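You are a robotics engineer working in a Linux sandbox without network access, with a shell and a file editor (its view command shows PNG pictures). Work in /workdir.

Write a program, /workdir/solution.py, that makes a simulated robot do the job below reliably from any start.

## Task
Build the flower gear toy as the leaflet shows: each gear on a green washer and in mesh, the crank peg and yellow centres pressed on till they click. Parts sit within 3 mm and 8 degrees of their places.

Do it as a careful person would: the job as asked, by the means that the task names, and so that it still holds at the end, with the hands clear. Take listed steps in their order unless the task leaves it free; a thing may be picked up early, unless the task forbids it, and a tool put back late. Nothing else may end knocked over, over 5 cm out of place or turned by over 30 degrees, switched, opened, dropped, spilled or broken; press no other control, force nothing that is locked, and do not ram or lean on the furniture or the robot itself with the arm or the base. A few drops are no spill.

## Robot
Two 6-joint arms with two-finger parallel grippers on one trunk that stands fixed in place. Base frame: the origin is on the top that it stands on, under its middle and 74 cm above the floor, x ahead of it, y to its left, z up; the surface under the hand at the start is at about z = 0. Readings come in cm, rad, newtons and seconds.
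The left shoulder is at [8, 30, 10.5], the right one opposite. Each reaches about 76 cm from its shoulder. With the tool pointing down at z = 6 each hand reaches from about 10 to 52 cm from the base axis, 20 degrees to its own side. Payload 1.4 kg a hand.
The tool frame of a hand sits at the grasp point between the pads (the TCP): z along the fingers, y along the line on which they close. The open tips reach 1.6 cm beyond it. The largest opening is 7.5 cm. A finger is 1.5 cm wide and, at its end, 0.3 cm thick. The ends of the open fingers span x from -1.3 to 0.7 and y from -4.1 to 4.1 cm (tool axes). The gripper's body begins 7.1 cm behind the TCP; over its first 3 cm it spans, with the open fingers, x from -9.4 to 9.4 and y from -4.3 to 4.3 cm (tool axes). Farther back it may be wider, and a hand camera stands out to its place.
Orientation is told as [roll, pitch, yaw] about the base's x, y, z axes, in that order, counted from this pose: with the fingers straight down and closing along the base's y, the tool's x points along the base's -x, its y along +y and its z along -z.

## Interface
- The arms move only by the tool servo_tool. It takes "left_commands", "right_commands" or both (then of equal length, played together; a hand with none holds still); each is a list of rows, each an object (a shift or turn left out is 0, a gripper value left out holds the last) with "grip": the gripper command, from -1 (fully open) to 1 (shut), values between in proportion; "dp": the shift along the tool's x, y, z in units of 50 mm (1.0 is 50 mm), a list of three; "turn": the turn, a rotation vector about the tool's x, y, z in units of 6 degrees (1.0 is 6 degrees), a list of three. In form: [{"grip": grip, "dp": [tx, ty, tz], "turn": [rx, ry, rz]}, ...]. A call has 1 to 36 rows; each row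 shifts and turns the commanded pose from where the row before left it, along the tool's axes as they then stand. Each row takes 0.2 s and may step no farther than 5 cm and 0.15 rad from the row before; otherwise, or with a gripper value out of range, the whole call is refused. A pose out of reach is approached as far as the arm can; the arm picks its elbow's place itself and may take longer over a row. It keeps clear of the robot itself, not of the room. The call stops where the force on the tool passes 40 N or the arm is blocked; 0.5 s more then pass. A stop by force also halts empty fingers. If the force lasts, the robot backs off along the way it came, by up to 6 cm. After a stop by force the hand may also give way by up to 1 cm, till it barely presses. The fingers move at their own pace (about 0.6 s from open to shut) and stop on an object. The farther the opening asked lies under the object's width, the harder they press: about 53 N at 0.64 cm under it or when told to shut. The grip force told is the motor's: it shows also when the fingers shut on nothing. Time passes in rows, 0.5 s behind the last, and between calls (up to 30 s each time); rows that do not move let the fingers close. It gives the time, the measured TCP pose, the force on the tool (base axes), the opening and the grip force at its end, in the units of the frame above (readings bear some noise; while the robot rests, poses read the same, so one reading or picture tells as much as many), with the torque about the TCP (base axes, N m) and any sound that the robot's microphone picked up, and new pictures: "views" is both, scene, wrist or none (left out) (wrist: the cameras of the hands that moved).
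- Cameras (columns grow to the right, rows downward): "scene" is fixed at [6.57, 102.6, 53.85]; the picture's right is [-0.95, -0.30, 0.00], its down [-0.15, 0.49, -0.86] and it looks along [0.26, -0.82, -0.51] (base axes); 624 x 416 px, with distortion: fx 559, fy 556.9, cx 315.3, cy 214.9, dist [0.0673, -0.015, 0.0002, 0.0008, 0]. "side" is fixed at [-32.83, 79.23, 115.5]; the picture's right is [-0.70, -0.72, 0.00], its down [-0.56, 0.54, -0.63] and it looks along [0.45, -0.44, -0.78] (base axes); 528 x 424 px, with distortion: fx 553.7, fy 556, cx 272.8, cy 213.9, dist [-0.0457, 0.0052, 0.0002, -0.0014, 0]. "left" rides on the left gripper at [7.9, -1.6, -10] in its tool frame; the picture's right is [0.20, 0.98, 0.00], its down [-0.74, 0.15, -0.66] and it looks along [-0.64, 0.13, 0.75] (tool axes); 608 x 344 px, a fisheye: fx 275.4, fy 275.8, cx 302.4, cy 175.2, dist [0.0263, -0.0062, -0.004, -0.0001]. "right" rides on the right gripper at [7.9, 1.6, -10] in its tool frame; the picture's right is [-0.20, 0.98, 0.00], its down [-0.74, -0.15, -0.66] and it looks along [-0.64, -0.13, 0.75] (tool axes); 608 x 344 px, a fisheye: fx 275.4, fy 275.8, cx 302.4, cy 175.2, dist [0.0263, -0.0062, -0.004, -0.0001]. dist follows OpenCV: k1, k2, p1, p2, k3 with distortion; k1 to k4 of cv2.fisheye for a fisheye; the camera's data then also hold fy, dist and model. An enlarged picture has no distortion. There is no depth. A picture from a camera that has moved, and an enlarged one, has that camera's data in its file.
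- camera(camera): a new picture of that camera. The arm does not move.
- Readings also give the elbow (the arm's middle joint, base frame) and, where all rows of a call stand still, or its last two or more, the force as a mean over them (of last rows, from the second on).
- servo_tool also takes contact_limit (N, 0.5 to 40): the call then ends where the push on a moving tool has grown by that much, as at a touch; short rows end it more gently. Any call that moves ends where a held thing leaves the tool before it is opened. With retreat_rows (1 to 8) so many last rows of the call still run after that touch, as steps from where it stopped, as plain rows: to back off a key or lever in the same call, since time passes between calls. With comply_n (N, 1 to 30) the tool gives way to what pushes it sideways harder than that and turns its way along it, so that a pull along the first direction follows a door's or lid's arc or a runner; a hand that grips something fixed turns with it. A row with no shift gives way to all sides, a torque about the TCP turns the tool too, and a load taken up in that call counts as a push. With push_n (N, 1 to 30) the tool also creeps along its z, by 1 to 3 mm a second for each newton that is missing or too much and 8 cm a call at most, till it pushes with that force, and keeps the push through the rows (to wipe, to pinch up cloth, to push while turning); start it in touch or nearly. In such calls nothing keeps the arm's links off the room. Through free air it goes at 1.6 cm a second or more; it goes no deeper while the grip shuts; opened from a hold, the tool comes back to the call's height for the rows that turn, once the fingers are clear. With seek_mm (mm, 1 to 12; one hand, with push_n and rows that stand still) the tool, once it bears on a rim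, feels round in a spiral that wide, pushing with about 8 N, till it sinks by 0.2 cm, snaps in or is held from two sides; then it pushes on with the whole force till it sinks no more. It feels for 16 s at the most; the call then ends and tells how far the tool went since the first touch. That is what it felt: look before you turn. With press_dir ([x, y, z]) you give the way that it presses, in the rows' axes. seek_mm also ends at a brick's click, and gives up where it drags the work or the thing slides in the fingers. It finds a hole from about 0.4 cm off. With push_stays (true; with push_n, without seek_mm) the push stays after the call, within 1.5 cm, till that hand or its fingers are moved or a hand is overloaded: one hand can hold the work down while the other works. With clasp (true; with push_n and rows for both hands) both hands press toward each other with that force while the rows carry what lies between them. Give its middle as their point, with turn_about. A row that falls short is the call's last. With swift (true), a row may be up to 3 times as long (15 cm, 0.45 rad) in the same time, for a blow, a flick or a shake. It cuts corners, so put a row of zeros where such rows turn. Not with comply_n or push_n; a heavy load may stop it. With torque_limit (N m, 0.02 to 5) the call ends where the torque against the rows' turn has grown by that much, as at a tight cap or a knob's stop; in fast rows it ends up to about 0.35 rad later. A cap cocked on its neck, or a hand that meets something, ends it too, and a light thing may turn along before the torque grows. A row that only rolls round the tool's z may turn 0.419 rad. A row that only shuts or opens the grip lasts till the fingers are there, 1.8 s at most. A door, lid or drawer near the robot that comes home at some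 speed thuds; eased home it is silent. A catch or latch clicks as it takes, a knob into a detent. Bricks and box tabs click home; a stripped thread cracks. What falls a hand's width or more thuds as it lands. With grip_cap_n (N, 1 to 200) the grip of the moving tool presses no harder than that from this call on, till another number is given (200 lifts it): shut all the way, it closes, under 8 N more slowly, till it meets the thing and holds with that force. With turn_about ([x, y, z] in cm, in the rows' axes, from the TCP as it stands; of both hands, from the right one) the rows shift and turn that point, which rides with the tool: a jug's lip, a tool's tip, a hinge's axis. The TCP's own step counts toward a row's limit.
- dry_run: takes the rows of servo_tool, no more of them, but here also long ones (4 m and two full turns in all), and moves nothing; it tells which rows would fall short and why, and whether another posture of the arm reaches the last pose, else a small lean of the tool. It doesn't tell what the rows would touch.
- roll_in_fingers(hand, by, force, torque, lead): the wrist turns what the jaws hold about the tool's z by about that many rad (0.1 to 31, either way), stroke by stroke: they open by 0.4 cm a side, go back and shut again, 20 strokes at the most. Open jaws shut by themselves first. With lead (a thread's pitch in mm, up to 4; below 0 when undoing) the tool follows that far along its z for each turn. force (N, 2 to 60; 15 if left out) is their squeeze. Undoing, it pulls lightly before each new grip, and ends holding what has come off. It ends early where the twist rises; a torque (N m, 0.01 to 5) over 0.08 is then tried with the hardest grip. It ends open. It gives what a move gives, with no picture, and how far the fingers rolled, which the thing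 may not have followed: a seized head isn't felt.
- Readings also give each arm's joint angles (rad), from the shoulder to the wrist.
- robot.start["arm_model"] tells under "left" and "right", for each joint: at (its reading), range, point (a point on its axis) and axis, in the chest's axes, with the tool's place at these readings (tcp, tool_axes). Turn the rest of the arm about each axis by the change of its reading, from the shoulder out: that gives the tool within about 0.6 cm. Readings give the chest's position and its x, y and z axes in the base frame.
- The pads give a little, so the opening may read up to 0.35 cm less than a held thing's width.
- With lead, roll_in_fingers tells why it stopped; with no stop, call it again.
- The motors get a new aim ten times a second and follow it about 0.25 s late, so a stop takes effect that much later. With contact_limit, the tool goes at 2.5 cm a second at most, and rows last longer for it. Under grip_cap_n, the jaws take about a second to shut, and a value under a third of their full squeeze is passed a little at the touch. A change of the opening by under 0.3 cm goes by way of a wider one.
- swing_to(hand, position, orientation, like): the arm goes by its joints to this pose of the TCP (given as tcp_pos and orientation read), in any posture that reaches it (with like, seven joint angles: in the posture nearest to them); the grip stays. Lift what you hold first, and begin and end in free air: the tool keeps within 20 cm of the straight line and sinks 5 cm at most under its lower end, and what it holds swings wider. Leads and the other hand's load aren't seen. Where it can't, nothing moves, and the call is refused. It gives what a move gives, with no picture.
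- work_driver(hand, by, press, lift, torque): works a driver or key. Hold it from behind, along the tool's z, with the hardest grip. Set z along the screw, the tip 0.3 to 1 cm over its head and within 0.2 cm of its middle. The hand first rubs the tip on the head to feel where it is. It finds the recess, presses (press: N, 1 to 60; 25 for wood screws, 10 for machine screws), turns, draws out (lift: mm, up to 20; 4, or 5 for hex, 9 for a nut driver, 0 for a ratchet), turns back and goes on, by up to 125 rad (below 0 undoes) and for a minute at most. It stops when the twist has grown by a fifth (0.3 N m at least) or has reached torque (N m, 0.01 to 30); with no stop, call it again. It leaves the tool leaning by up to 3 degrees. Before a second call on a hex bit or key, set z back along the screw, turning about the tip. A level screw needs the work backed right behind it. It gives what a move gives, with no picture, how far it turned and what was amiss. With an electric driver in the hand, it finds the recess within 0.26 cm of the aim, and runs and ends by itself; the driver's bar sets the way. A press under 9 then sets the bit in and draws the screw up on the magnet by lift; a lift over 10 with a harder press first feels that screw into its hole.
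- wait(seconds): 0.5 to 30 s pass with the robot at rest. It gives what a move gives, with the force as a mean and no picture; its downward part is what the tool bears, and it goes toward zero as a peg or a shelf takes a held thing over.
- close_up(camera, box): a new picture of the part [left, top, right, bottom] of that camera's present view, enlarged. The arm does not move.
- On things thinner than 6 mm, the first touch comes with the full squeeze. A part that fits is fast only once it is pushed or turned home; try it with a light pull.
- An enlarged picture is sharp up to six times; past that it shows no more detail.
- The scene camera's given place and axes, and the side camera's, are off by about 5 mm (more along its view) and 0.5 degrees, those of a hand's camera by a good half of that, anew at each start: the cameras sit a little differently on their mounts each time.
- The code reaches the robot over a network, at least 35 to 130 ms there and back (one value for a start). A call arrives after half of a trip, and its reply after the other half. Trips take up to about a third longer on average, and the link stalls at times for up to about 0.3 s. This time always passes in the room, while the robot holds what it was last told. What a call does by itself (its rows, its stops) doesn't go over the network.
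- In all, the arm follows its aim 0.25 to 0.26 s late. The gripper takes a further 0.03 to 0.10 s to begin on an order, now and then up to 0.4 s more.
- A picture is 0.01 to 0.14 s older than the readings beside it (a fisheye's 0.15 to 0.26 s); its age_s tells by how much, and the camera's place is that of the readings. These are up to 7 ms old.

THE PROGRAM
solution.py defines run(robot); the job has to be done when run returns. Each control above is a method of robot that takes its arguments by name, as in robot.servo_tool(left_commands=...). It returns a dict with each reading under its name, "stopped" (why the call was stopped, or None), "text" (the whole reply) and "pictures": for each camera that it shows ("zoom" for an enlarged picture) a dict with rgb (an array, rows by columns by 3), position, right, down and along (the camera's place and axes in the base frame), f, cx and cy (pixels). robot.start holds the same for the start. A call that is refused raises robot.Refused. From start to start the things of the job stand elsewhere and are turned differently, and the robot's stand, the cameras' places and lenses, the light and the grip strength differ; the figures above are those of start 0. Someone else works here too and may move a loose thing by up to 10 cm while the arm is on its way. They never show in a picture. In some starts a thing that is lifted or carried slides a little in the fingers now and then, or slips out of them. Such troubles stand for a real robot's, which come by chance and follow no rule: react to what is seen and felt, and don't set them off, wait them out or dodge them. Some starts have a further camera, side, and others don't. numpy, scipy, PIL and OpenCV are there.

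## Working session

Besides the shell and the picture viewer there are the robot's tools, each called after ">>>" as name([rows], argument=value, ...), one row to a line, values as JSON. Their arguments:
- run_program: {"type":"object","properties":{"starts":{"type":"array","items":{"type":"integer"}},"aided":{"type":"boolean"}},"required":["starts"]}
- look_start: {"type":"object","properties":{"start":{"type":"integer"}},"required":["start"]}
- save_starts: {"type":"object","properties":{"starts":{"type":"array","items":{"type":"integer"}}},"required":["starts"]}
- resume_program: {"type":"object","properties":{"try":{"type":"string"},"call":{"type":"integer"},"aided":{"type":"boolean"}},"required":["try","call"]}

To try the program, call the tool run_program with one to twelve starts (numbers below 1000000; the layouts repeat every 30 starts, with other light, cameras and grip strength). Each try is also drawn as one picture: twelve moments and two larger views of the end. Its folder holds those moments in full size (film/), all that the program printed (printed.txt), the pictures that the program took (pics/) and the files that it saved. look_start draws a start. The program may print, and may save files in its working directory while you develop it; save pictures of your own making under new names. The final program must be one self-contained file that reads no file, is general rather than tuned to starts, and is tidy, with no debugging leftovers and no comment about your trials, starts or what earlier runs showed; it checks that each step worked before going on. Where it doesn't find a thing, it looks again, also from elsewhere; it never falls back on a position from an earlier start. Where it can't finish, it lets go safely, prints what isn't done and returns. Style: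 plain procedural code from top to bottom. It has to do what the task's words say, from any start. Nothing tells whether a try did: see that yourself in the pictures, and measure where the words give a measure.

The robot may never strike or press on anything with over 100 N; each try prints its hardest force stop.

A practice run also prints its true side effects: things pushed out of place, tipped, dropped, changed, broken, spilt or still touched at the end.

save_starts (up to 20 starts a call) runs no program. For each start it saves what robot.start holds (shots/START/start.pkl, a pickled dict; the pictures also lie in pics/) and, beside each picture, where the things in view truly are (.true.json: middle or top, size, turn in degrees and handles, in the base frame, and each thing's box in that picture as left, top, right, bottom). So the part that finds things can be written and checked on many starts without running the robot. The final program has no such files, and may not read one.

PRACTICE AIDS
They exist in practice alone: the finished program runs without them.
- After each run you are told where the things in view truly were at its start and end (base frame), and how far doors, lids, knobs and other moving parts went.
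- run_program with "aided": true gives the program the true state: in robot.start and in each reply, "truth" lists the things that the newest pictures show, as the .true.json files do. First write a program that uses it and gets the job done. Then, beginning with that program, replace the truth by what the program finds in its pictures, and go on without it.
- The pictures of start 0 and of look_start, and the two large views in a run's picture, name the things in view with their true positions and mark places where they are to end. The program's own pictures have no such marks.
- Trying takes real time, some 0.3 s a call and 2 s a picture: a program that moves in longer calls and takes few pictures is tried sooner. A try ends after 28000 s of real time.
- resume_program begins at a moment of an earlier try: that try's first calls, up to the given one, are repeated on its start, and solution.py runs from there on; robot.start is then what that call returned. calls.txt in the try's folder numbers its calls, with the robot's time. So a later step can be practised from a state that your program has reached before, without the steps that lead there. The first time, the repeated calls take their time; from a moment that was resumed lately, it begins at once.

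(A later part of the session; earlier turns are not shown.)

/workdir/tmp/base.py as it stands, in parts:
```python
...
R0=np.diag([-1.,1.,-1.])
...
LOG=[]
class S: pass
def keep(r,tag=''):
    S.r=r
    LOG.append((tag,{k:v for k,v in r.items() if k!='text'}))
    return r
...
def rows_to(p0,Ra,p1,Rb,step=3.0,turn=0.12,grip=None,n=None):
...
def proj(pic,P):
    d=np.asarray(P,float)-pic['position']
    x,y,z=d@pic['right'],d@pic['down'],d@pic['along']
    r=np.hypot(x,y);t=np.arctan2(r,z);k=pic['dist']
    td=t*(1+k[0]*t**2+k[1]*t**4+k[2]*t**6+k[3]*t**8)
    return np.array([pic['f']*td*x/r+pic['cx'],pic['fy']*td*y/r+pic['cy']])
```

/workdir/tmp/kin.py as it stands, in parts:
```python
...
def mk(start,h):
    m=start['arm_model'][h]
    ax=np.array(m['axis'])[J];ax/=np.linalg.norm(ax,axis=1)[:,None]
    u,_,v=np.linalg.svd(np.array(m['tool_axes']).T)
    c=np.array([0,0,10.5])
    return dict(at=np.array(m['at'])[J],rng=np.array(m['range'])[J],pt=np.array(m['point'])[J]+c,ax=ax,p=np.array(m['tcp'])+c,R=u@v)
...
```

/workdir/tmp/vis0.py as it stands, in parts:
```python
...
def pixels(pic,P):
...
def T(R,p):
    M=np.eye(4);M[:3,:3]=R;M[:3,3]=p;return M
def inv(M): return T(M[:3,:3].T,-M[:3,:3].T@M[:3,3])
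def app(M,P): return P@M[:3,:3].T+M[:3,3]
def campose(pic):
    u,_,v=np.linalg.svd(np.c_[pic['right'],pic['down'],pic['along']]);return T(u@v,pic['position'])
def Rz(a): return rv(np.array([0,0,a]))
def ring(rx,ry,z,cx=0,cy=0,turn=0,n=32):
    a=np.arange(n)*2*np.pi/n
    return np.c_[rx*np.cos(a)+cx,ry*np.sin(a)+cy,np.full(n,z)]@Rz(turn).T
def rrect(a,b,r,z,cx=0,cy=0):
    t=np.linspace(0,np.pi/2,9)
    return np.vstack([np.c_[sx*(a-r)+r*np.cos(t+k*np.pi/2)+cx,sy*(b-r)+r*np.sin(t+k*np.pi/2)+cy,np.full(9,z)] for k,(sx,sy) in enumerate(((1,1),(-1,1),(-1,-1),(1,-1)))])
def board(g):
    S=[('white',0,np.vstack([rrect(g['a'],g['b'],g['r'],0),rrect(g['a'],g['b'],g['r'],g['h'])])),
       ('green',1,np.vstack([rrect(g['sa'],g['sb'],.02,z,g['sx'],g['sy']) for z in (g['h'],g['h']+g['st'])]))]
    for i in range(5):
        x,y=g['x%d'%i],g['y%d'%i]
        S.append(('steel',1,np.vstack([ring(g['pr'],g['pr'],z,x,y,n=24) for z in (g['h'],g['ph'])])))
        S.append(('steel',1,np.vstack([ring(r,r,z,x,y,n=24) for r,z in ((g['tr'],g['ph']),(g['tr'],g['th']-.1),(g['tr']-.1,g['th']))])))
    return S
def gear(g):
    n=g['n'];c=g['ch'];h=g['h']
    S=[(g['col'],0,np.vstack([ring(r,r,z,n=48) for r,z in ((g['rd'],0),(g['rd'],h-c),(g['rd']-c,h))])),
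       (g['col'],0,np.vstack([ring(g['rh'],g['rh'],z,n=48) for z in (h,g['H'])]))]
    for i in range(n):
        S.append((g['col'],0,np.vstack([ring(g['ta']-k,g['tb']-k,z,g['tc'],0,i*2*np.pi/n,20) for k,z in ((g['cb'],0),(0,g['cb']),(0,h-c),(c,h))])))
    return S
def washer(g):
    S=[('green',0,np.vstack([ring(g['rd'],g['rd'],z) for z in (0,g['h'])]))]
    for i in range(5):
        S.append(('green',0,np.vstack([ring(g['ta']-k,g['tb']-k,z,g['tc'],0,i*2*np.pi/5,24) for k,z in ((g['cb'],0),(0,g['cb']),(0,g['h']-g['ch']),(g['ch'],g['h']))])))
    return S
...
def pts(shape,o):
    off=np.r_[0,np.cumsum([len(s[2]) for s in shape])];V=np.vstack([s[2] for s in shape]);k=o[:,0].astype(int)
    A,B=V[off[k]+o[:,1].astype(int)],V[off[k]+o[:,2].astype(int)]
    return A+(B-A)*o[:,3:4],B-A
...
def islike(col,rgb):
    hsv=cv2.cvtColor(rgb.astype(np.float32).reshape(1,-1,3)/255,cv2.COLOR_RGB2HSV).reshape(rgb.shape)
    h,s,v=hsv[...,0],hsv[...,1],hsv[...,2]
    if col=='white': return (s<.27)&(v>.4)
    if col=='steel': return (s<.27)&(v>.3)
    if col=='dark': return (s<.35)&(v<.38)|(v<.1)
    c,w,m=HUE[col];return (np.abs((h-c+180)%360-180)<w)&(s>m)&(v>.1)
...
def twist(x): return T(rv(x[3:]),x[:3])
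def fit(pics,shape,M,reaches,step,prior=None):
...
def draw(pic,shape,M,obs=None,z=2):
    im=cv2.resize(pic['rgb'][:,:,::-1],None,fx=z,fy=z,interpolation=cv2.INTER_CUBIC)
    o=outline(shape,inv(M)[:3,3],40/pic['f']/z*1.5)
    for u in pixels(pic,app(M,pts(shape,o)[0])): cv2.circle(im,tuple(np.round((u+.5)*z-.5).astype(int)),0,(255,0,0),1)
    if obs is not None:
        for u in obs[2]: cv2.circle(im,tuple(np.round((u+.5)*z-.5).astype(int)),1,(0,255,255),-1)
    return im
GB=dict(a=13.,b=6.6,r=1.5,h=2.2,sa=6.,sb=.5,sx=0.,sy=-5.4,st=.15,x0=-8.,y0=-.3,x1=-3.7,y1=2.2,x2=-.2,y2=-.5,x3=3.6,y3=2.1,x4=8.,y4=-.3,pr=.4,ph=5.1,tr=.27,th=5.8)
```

View /workdir/tmp/a.png

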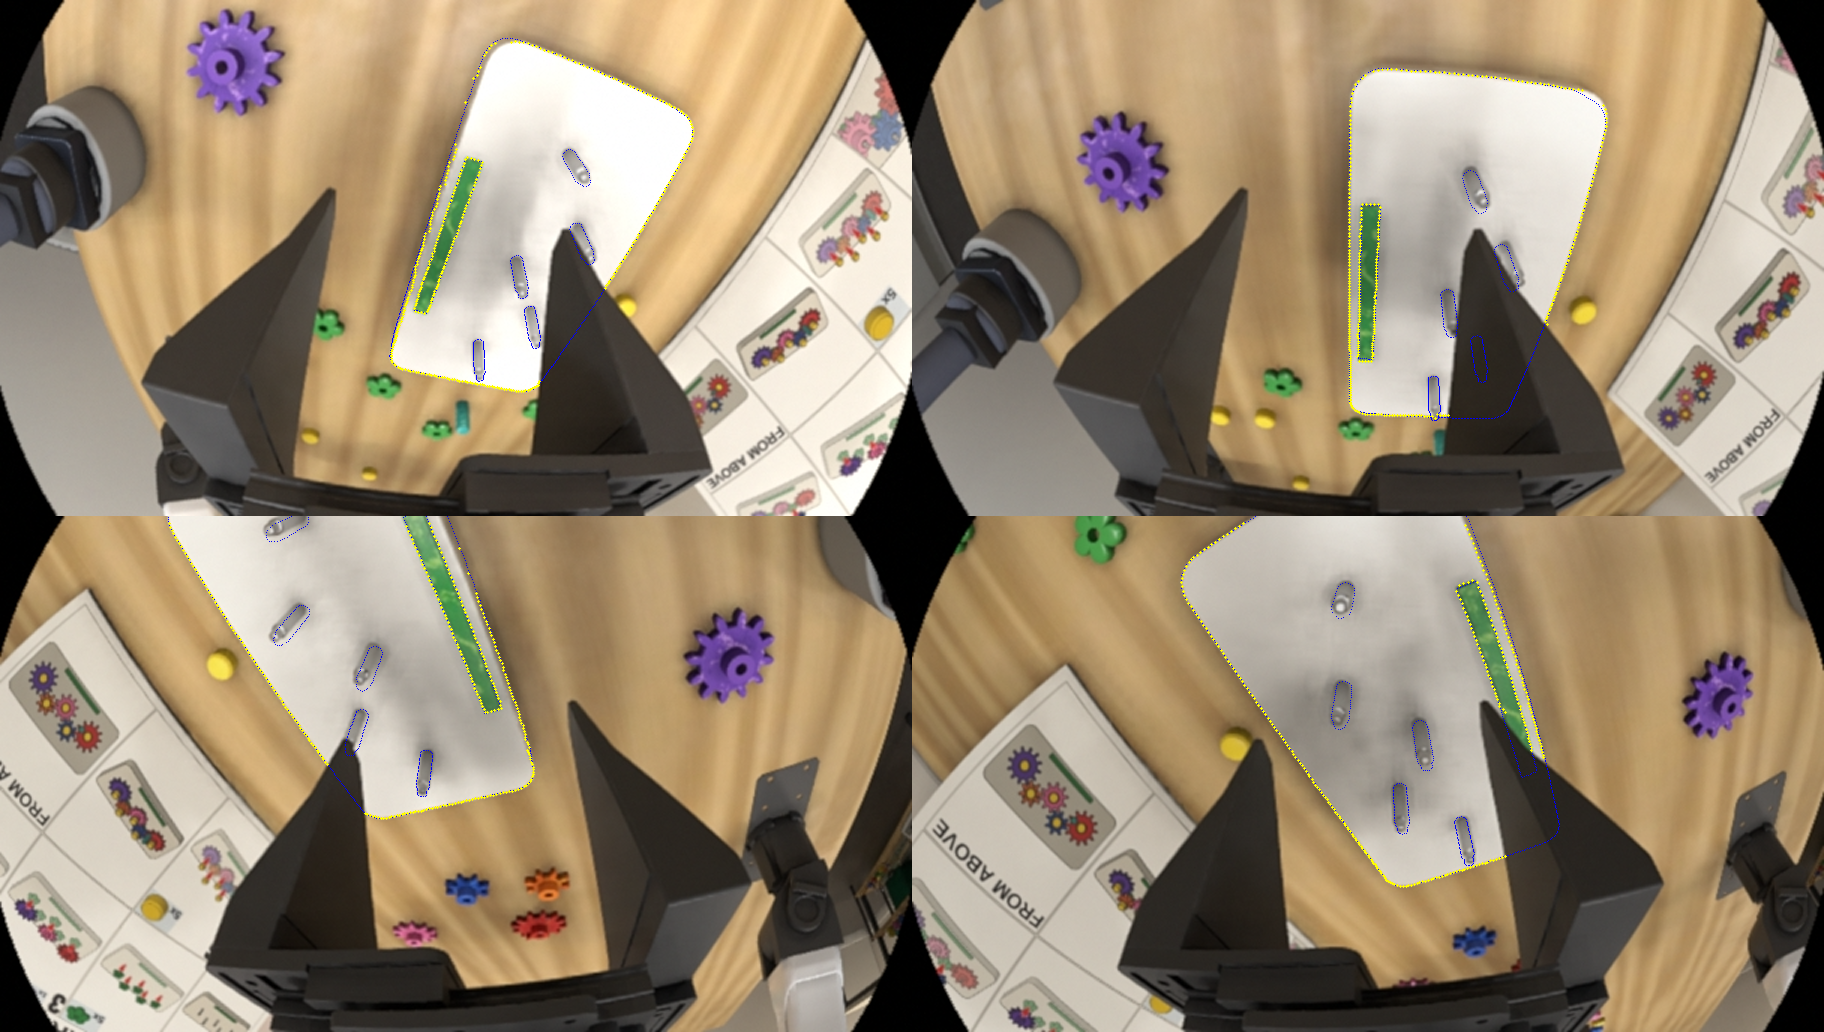

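```bash
cd /workdir; cat tmp/base.py tmp/kin.py > solution.py; cat >> solution.py <<'E'
def cmd(robot,h,p,R,tag='',n=None,hold=0,grip=None,**kw):
    p0,Ra=S.c[h]
    rows=rows_to(p0,Ra,np.array(p,float),R,n=n,grip=grip)+[{'dp':[0,0,0]}]*hold
    r=robot.servo_tool(**{h+'_commands':rows},**kw)
    S.c[h]=(np.array(p,float),R)
    r['cmd']=(h,np.array(p,float),R)
    keep(r,tag)
    if r['stopped']: print(tag,r['stopped'])
def zoom(robot,h,P,w,tag,u=None):
    if u is None: u=proj(S.r['pictures'][h],P)
    u=np.clip(u,[w,w],[608-w,344-w])
    z=robot.close_up(camera=h,box=[int(u[0]-w),int(u[1]-w),int(u[0]+w),int(u[1]+w)]); z['thing']=tag; LOG.append(('zoom',z))
def run(robot):
    keep(robot.start)
    S.c={}
    th=robot.start['truth']
    for h,sg in (('left',1),('right',-1)):
        m=mk(robot.start,h)
        home=np.array([30,sg*30,14.])
        r=keep(robot.swing_to(hand=h,position=list(home),orientation=[0,0,0]),'swing')
        S.c[h]=(home,R0)
        for g in (1,.5,0,-.5,-1):
            cmd(robot,h,home,R0,'fingers',hold=4,grip=g,views='wrist')
            zoom(robot,h,None,100,'fingers',u=np.array([304,160]))
        base=np.array([6,sg*30,0]);done=set()
        for t in th:
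            c=np.array(t['centre']);d=c-base
            if np.hypot(*d[:2])>43 or np.hypot(*d[:2])<22 or c[0]<14: continue
            if t['name'] in done and t['name']!='petal gear': continue
            done.add(t['name'])
            az=np.arctan2(d[1],d[0])
            isb=t['name']=='gear board'
            for k,dy in enumerate((-1.4,-.9,-.4,0,.4,.9,1.4) if isb else (-.9,0,.9)):
                if c[0]>42 and dy: continue
                yaw=az+dy;f=np.array([np.cos(yaw),np.sin(yaw),0])
                hh=(5.5 if isb else 3.5)
                p=c+[0,0,t['size'][2]/2+hh]-f*hh*.7
                R=Rot.from_euler('z',yaw).as_matrix()@R0
                if k==0 or c[0]>42: cmd(robot,h,[p[0],p[1],12],R,'up')
                cmd(robot,h,p,R,'view',hold=2,views='wrist')
                zoom(robot,h,c,140 if isb else 85 if t['size'][0]>4 else 55,t)
            cmd(robot,h,[p[0],p[1],12],R,'up')
        cmd(robot,h,home,R0,'home')
    pickle.dump(LOG,open('log.pkl','wb'))
E
```

```text
(no output)
```

>>> run_program(starts=[9,22], aided=true)

```text
start 9: the program ran to its end; ended at 135 s after 96 calls; force stops 0; side effects: none; picture: runs/007_start9/film.png
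truly, at the start (base frame, cm): gear board middle [32.0, 6.0, 2.9], turned -90.0 degrees; leaf washer middle [17.3, 10.9, 0.5], turned 120.0 degrees; petal gear middle [22.3, 41.2, 1.0], turned 146.0 degrees; leaf washer middle [29.9, -19.8, 0.5], turned 112.0 degrees; petal gear middle [7.0, 11.1, 1.0], turned -15.0 degrees; leaf washer middle [43.0, -17.6, 0.5], turned 119.0 degrees; petal gear middle [44.1, -2.9, 1.0], turned 96.0 degrees; leaf washer middle [45.4, 11.7, 0.5], turned 138.0 degrees; petal gear middle [13.8, 22.7, 1.0], turned 151.0 degrees; leaf washer middle [20.2, -22.2, 0.5], turned 121.0 degrees; petal gear middle [39.7, 29.2, 1.0], turned -26.0 degrees; flower centre middle [15.7, -2.3, 0.6], turned 35.0 degrees; flower centre middle [23.4, -10.3, 0.6], turned 24.0 degrees; flower centre middle [38.7, -11.9, 0.6], turned -23.0 degrees; flower centre middle [31.0, -28.0, 0.6], turned -70.0 degrees; crank peg middle [16.1, 3.5, 1.7], turned -6.0 degrees
truly, at the end (base frame, cm): gear board middle [32.0, 6.0, 2.9], turned -90.0 degrees; leaf washer middle [17.3, 10.9, 0.5], turned 120.0 degrees; petal gear middle [22.3, 41.2, 1.0], turned 146.0 degrees; leaf washer middle [29.9, -19.8, 0.5], turned 112.0 degrees; petal gear middle [7.0, 11.1, 1.0], turned -15.0 degrees; leaf washer middle [43.0, -17.6, 0.5], turned 119.0 degrees; petal gear middle [44.1, -2.9, 1.0], turned 96.0 degrees; leaf washer middle [45.4, 11.7, 0.5], turned 138.0 degrees; petal gear middle [13.8, 22.7, 1.0], turned 151.0 degrees; leaf washer middle [20.2, -22.2, 0.5], turned 121.0 degrees; petal gear middle [43.9, 36.4, 1.0], turned -23.0 degrees; flower centre middle [8.3, -18.0, 0.6], turned -155.0 degrees; flower centre middle [15.7, -2.3, 0.6], turned 35.0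 degrees; flower centre middle [23.4, -10.3, 0.6], turned 24.0 degrees; flower centre middle [38.7, -11.9, 0.6], turned -23.0 degrees; flower centre middle [31.0, -28.0, 0.6], turned -70.0 degrees

start 22: the program ran to its end; ended at 111 s after 84 calls; force stops 0; side effects: none; picture: runs/007_start22/film.png
truly, at the start (base frame, cm): gear board middle [31.0, 8.6, 2.9], turned -86.0 degrees; leaf washer middle [46.5, 13.1, 0.5], turned -153.0 degrees; petal gear middle [28.2, 32.3, 1.0], turned 72.0 degrees; leaf washer middle [26.7, -16.3, 0.5], turned -23.0 degrees; petal gear middle [17.4, 25.3, 1.0], turned -118.0 degrees; leaf washer middle [44.9, -2.8, 0.5], turned 125.0 degrees; petal gear middle [24.3, 49.3, 1.0], turned 106.0 degrees; leaf washer middle [9.0, -2.9, 0.5], turned 16.0 degrees; petal gear middle [42.4, 30.8, 1.0], turned 27.0 degrees; leaf washer middle [45.9, -19.1, 0.5], turned -156.0 degrees; petal gear middle [9.1, 45.2, 1.0], turned -36.0 degrees; flower centre middle [36.3, -18.2, 0.6], turned 150.0 degrees; flower centre middle [28.5, -9.8, 0.6], turned -5.0 degrees; flower centre middle [11.4, -18.2, 0.6], turned 92.0 degrees; flower centre middle [20.4, -11.0, 0.6], turned -33.0 degrees; flower centre middle [19.5, -5.0, 0.6], turned 89.0 degrees
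truly, at the end (base frame, cm): gear board middle [31.0, 8.6, 2.9], turned -86.0 degrees; leaf washer middle [46.5, 13.1, 0.5], turned -153.0 degrees; petal gear middle [28.2, 32.3, 1.0], turned 72.0 degrees; leaf washer middle [26.7, -16.3, 0.5], turned -23.0 degrees; petal gear middle [17.4, 25.3, 1.0], turned -118.0 degrees; leaf washer middle [44.9, -2.8, 0.5], turned 125.0 degrees; petal gear middle [24.3, 49.3, 1.0], turned 106.0 degrees; leaf washer middle [9.0, -2.9, 0.5], turned 16.0 degrees; petal gear middle [42.4, 30.8, 1.0], turned 27.0 degrees; leaf washer middle [45.9, -19.1, 0.5], turned -156.0 degrees; petal gear middle [9.1, 45.2, 1.0], turned -36.0 degrees; flower centre middle [36.3, -18.2, 0.6], turned 150.0 degrees; flower centre middle [28.5, -9.8, 0.6], turned -5.0 degrees; flower centre middle [11.4, -18.2, 0.6], turned 92.0 degrees; flower centre middle [20.4, -11.0, 0.6], turned -33.0 degrees; flower centre middle [15.8, -13.2, 0.6], turned 91.0 degrees
```

```bash
cd /workdir; cat > tmp/geo.py <<'E'
import pickle,sys;sys.path.insert(0,'tmp')
from vis0 import *
np.set_printoptions(precision=3,suppress=True,linewidth=200)
def joint(make,g,keys,views,step,reach=3,rounds=4):
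    for rd in range(rounds):
        sh=make(g);A=np.zeros((len(keys),)*2);bb=np.zeros(len(keys));meds=[]
        shs=[make({**g,k:g[k]+1e-4}) for k in keys]
        for v in views:
            M,obs,r,_=fit(v['pics'],sh,v['M'],[reach],step);v['M']=M;v['obs']=obs
            res=lambda s,M:np.concatenate([((pixels(p,app(M,pts(s,oo)[0]))-e)*n).sum(1) for p,oo,e,n in obs])
            Jp=np.array([(res(sh,M@twist(1e-4*x))-r)/1e-4 for x in np.eye(6)]).T
            Jg=np.array([(res(s,M)-r)/1e-4 for s in shs]).T
            sg=max(1.5*np.median(np.abs(r)),.15);w=1/(1+(r/sg/2)**2)**2/sg**2;meds.append(np.median(abs(r)))
            Hp=Jp.T@(Jp*w[:,None])+np.diag([.1,.1,.1,30,30,30]);C=Jg.T@(Jp*w[:,None])
            A+=Jg.T@(Jg*w[:,None])-C@np.linalg.solve(Hp,C.T);bb+=Jg.T@(w*r)-C@np.linalg.solve(Hp,Jp.T@(w*r))
        A+=np.eye(len(keys))*100
        d=-np.linalg.solve(A,bb)
        for k,x in zip(keys,d): g[k]+=x
    print(' '.join('%s=%.3f(%.3f)'%(k,g[k],s) for k,s in zip(keys,np.sqrt(np.diag(np.linalg.inv(A))))),'med',np.mean(meds).round(3),len(views))
    return g
def load(runs):
    out=[]
    for run in runs:
        L=pickle.load(open(run+'/log.pkl','rb'))
        for (t0,r0),(t,r) in zip(L,L[1:]):
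            if t=='zoom' and r['thing']!='fingers':
                out.append(dict(t=r['thing'],pics=[list(r0['pictures'].values())[0],r['pictures']['zoom']]))
    return out
def board2(g):
    S=board(g);S[0]=('white',0,rrect(g['a'],g['b'],g['r'],g['h']));return S
if __name__=='__main__':
    V=[v for v in load(['runs/007_start9','runs/007_start22']) if v['t']['name']=='gear board']
    g=dict(GB)
    for v in V:
        b=v['t'];B=T(Rz(np.radians(b['yaw'])),[*b['centre'][:2],0])
        v['M']=fit(v['pics'][:1],board2(g)[:2],inv(campose(v['pics'][0]))@B,[30,20,10,5,3],.25)[0]
    g=joint(lambda g:board2(g)[:2],g,['b','r','sa','sb','sx','sy','st'],V,.15)
    K=['b','r','sa','sb','sx','sy','st']+[a+str(i) for i in range(5) for a in 'xy']+['pr','ph','tr','th']
    g=joint(board2,g,K,V,.12,reach=8,rounds=3)
    g=joint(board2,g,K,V,.12,reach=3)
    ims=[draw(v['pics'][1],board2(g),v['M'],v['obs'][1],z=1.5) for v in (V[2],V[10])]
    cv2.imwrite('tmp/a.png',np.hstack(ims))
E
python3 tmp/geo.py
```

```text
b=6.601(0.001) r=1.621(0.003) sa=5.985(0.001) sb=0.487(0.000) sx=0.005(0.002) sy=-5.481(0.001) st=0.243(0.003) med 0.236 14
b=6.594(0.001) r=1.612(0.003) sa=5.983(0.001) sb=0.476(0.000) sx=0.013(0.002) sy=-5.503(0.001) st=0.306(0.003) x0=-8.030(0.001) y0=-0.450(0.002) x1=-3.707(0.001) y1=2.226(0.001) x2=-0.094(0.002) y2=-0.593(0.001) x3=3.629(0.001) y3=2.103(0.001) x4=8.038(0.001) y4=-0.437(0.001) pr=0.394(0.000) ph=5.036(0.004) tr=0.270(0.001) th=5.703(0.003) med 0.272 14
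b=6.590(0.001) r=1.616(0.003) sa=5.987(0.001) sb=0.476(0.000) sx=0.008(0.001) sy=-5.507(0.001) st=0.302(0.002) x0=-8.036(0.001) y0=-0.472(0.001) x1=-3.710(0.001) y1=2.228(0.001) x2=-0.088(0.001) y2=-0.602(0.001) x3=3.631(0.001) y3=2.104(0.001) x4=8.041(0.001) y4=-0.442(0.001) pr=0.394(0.000) ph=5.024(0.003) tr=0.271(0.001) th=5.697(0.002) med 0.218 14
```

View /workdir/tmp/a.png

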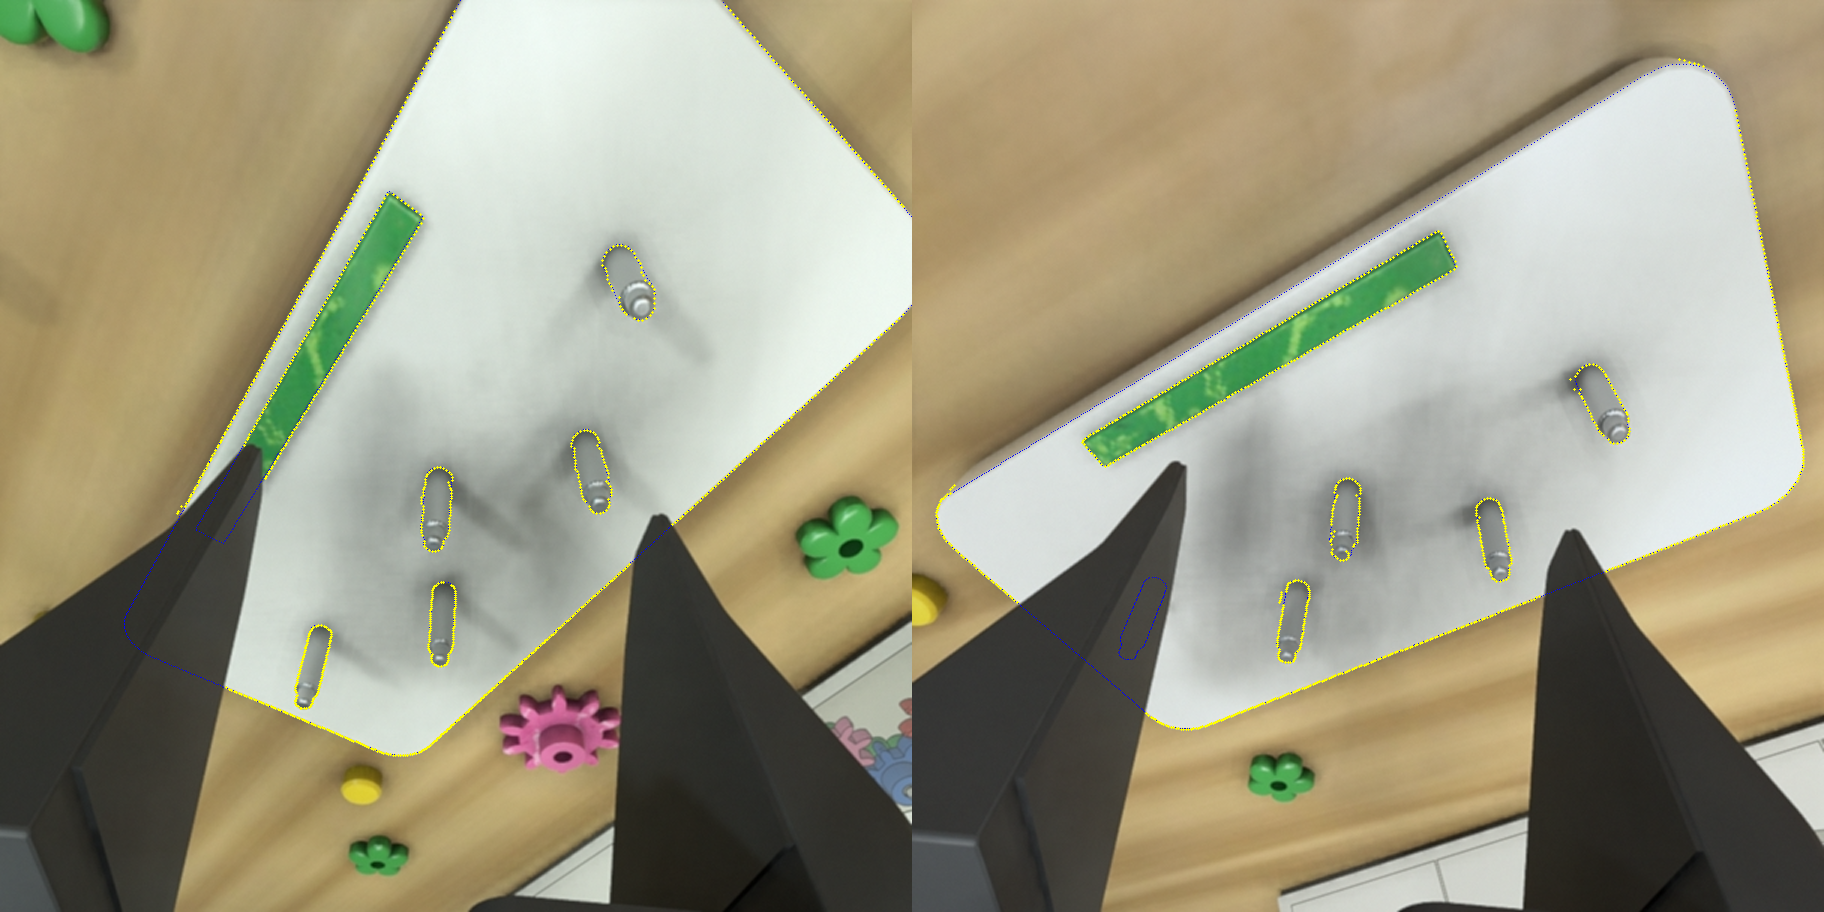

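```bash
cd /workdir; cat > tmp/geo2.py <<'E'
from geo import *
def board3(g):
    S=board(g);S[0]=('white',0,np.vstack([rrect(g['a'],g['b'],g['r'],g['hs'])]));return S
V0=load(['runs/007_start9','runs/007_start22'])
V=[v for v in V0 if v['t']['name']=='gear board']
g=dict(GB,hs=2.2,r=1.6,sy=-5.5,x0=-8.036,y0=-0.46,x1=-3.71,y1=2.228,x2=-0.088,y2=-0.602,x3=3.631,y3=2.104,x4=8.041,y4=-0.442,th=5.7,ph=5.02,st=.25)
for v in V:
    b=v['t'];B=T(Rz(np.radians(b['yaw'])),[*b['centre'][:2],0])
    v['M']=fit(v['pics'][:1],board3(g)[:2],inv(campose(v['pics'][0]))@B,[30,20,10,5,3],.25)[0]
K=['h','b','r','sa','sb','sx','sy','st']+[a+str(i) for i in range(5) for a in 'xy']+['pr','ph','tr','th']
g=joint(board3,g,K,V,.1,reach=4,rounds=5)
P=np.array([[g['x%d'%i],g['y%d'%i]] for i in range(5)]);print(np.linalg.norm(np.diff(P,axis=0),axis=1),np.degrees(np.arctan2(*np.diff(P,axis=0).T[::-1])))
for sub in (V[:7],V[7:]): joint(board3,dict(g),K,sub,.1,reach=3,rounds=3)
v=V[10];im=draw(v['pics'][1],board3(g),v['M'],v['obs'][1],z=5)
ims=[im[1100:1900,0:1000],im[1100:1900,1500:2500]]
cv2.imwrite('tmp/a.png',np.hstack(ims))
for v in V0:
    if v['t']['name']!='gear board': print(v['t']['name'],v['t']['size'],v['t']['yaw'],end='; ')
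E
python3 tmp/geo2.py
```

```text
h=2.322(0.002) b=6.602(0.000) r=1.629(0.002) sa=5.985(0.001) sb=0.486(0.000) sx=-0.001(0.001) sy=-5.508(0.001) st=0.202(0.002) x0=-8.016(0.001) y0=-0.489(0.001) x1=-3.703(0.001) y1=2.203(0.001) x2=-0.093(0.001) y2=-0.623(0.001) x3=3.614(0.001) y3=2.076(0.001) x4=8.010(0.001) y4=-0.464(0.001) pr=0.398(0.000) ph=5.073(0.002) tr=0.271(0.001) th=5.762(0.002) med 0.206 14
[5.085 4.585 4.585 5.077] [ 31.977 -38.06   36.058 -30.013]
h=2.324(0.002) b=6.600(0.001) r=1.629(0.003) sa=5.983(0.001) sb=0.486(0.000) sx=-0.007(0.001) sy=-5.509(0.001) st=0.197(0.003) x0=-8.019(0.001) y0=-0.492(0.001) x1=-3.708(0.001) y1=2.200(0.001) x2=-0.101(0.001) y2=-0.626(0.001) x3=3.608(0.001) y3=2.073(0.001) x4=8.002(0.002) y4=-0.467(0.001) pr=0.398(0.000) ph=5.074(0.003) tr=0.271(0.001) th=5.762(0.003) med 0.192 7
h=2.328(0.002) b=6.603(0.001) r=1.632(0.003) sa=5.985(0.001) sb=0.485(0.001) sx=-0.000(0.001) sy=-5.508(0.001) st=0.199(0.003) x0=-8.014(0.001) y0=-0.489(0.001) x1=-3.701(0.001) y1=2.203(0.001) x2=-0.091(0.001) y2=-0.624(0.001) x3=3.615(0.001) y3=2.075(0.001) x4=8.010(0.001) y4=-0.463(0.001) pr=0.399(0.000) ph=5.071(0.003) tr=0.271(0.001) th=5.764(0.003) med 0.202 7
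leaf washer [3.3, 3.4, 0.9] 120.0; leaf washer [3.3, 3.4, 0.9] 120.0; leaf washer [3.3, 3.4, 0.9] 120.0; petal gear [6.7, 6.7, 1.9] -26.0; petal gear [6.7, 6.7, 1.9] -26.0; petal gear [6.7, 6.7, 1.9] -26.0; flower centre [2.0, 2.0, 1.2] 35.0; flower centre [2.0, 2.0, 1.2] 35.0; flower centre [2.0, 2.0, 1.2] 35.0; crank peg [1.4, 1.4, 3.4] -6.0; crank peg [1.4, 1.4, 3.4] -6.0; crank peg [1.4, 1.4, 3.4] -6.0; leaf washer [3.3, 3.4, 0.9] 120.0; leaf washer [3.3, 3.4, 0.9] 120.0; leaf washer [3.3, 3.4, 0.9] 120.0; flower centre [2.0, 2.0, 1.2] 35.0; flower centre [2.0, 2.0, 1.2] 35.0; flower centre [2.0, 2.0, 1.2] 35.0; crank peg [1.4, 1.4, 3.4] -6.0; crank peg [1.4, 1.4, 3.4] -6.0; crank peg [1.4, 1.4, 3.4] -6.0; petal gear [6.7, 6.7, 1.9] 72.0; petal gear [6.7, 6.7, 1.9] 72.0; petal gear [6.7, 6.7, 1.9] 72.0; petal gear [5.7, 5.5, 1.9] 106.0; petal gear [5.7, 5.5, 1.9] 106.0; petal gear [5.7, 5.5, 1.9] 106.0; petal gear [4.7, 4.7, 1.9] 27.0; flower centre [2.0, 2.0, 1.2] 89.0; flower centre [2.0, 2.0, 1.2] 89.0; flower centre [2.0, 2.0, 1.2] 89.0; leaf washer [3.3, 3.4, 0.9] -23.0; leaf washer [3.3, 3.4, 0.9] -23.0; leaf washer [3.3, 3.4, 0.9] -23.0; flower centre [2.0, 2.0, 1.2] 150.0; flower centre [2.0, 2.0, 1.2] 150.0; flower centre [2.0, 2.0, 1.2] 150.0; 
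```

View /workdir/tmp/a.png

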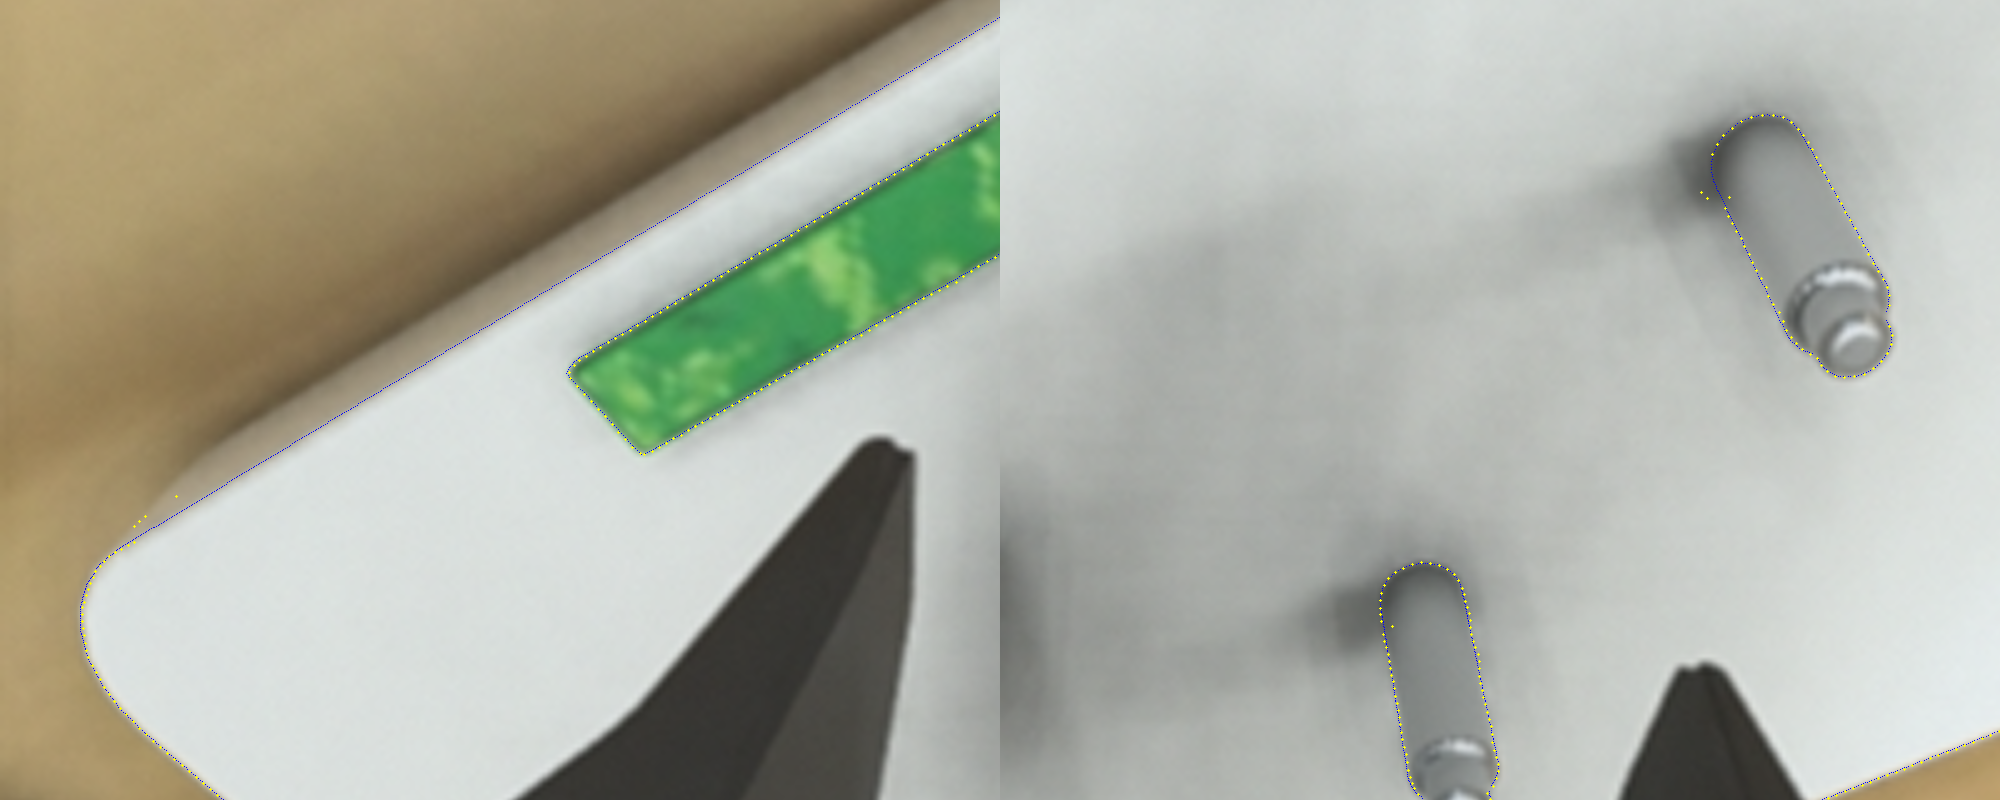

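```bash
cd /workdir; cat > tmp/geo3.py <<'E'
from geo import *
V0=load(['runs/007_start9','runs/007_start22'])
def init(v,col,zm,rad,n):
    pic=v['pics'][1];C=campose(pic)
    m=islike(col,pic['rgb']).astype(np.uint8);k,lab,st,ce=cv2.connectedComponentsWithStats(m)
    if k<2: return None
    i=1+st[1:,4].argmax()
    if st[i,4]<3000 or st[i,0]==0 or st[i,1]==0 or st[i,0]+st[i,2]>=608 or st[i,1]+st[i,3]>=608: return None
    d=C[:3,:3]@np.r_[(ce[i]-[pic['cx'],pic['cy']])/pic['f'],1];p=C[:3,3]+d*(zm-C[2,3])/d[2];p[2]=0
    M=inv(C)@T(np.eye(3),p)
    if n:
        a=np.arange(240)*np.pi/120;u=pixels(pic,app(M,ring(rad,rad,zm,n=240))).round().astype(int).clip(0,607)
        M=M@T(Rz(np.angle((m[u[:,1],u[:,0]]*np.exp(1j*n*a)).sum())/n),[0,0,0])
    return M
ims=[]
def do(name,size,cols,make,g,keys,zm,rad,n):
    V=[]
    for v in V0:
        if v['t']['name']!=name or (size and v['t']['size'][0]!=size): continue
        for c in cols:
            M=init(v,c,zm,rad,n)
            if M is not None and c==cols[0]:
                g['col']=c;v=dict(v,pics=v['pics'][1:]);v['M']=fit(v['pics'],make(g),M,[25,15,10,5,3],.04,prior=[.1,.1,.1,3e4,3e4,30])[0];V.append(v)
    print(name,size,end=': ')
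    if not V: return
    joint(make,g,keys,V,.03,reach=5,rounds=8)
    ims.append(draw(V[0]['pics'][0],make(g),V[0]['M'],V[0]['obs'][0],z=1))
    return g
for n,size,col in ((12,6.7,'purple'),(12,6.7,'red'),(10,5.7,'pink'),(8,4.7,'orange'),(8,4.7,'blue')):
    R=n/4+.35
    def mk(g): return gear(dict(g,tc=R-g['ta']))
    do('petal gear',size,[col],mk,dict(n=n,ch=.1,cb=.02,h=.8,H=1.9,rh=1.,rd=n/4-.55,ta=.6,tb=.3),['rd','ta','tb','h','ch','cb']+(['rh','H'] if n==8 else []),.5,n/4,n)
def mk(g): return washer(g)
do('leaf washer',0,['green'],mk,dict(rd=.9,h=.9,ta=.75,tb=.6,tc=1.,cb=.05,ch=.1),['ta','tb','tc','cb','ch'],.45,1.55,5)
do('flower centre',0,['yellow'],cyl,dict(r=1.,h=1.2,cb=.02,ch=.2,cz=.2),['ch','cz','cb'],.6,0,0)
do('crank peg',0,['teal'],cyl,dict(r=.7,h=3.4,cb=.02,ch=.2,cz=.2),['ch','cz','r','cb'],1.7,0,0)
while len(ims)%3: ims.append(ims[0]*0)
cv2.imwrite('tmp/a.png',np.vstack([np.hstack(ims[i:i+3]) for i in range(0,len(ims),3)]))
E
python3 tmp/geo3.py
```

```text
petal gear 6.7: rd=2.417(0.002) ta=0.707(0.010) tb=0.329(0.002) h=0.744(0.011) ch=0.079(0.009) cb=-0.005(0.003) med 0.23 2
petal gear 6.7: rd=2.410(0.002) ta=0.682(0.005) tb=0.325(0.001) h=0.677(0.070) ch=-0.003(0.070) cb=-0.001(0.002) med 0.832 3
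petal gear 5.7: rd=1.888(0.003) ta=0.689(0.008) tb=0.315(0.001) h=0.820(0.071) ch=0.080(0.071) cb=0.079(0.006) med 0.752 3
petal gear 4.7: rd=1.417(0.002) ta=0.671(0.006) tb=0.326(0.002) h=0.781(0.071) ch=0.119(0.071) cb=0.004(0.002) rh=1.028(0.005) H=1.777(0.008) med 0.272 1
petal gear 4.7: leaf washer 0: ta=0.673(0.030) tb=0.661(0.029) tc=1.083(0.048) cb=0.192(0.073) ch=0.079(0.071) med 0.668 9
flower centre 0: ch=0.131(0.004) cz=0.177(0.005) cb=0.197(0.005) med 0.111 9
crank peg 0: ch=0.200(0.100) cz=0.065(0.092) r=0.587(0.017) cb=-0.028(0.002) med nan 6
numpy/_core/fromnumeric.py:3860: RuntimeWarning: Mean of empty slice.
  return _methods._mean(a, axis=axis, dtype=dtype,
numpy/_core/_methods.py:144: RuntimeWarning: invalid value encountered in scalar divide
  ret = ret.dtype.type(ret / rcount)
```

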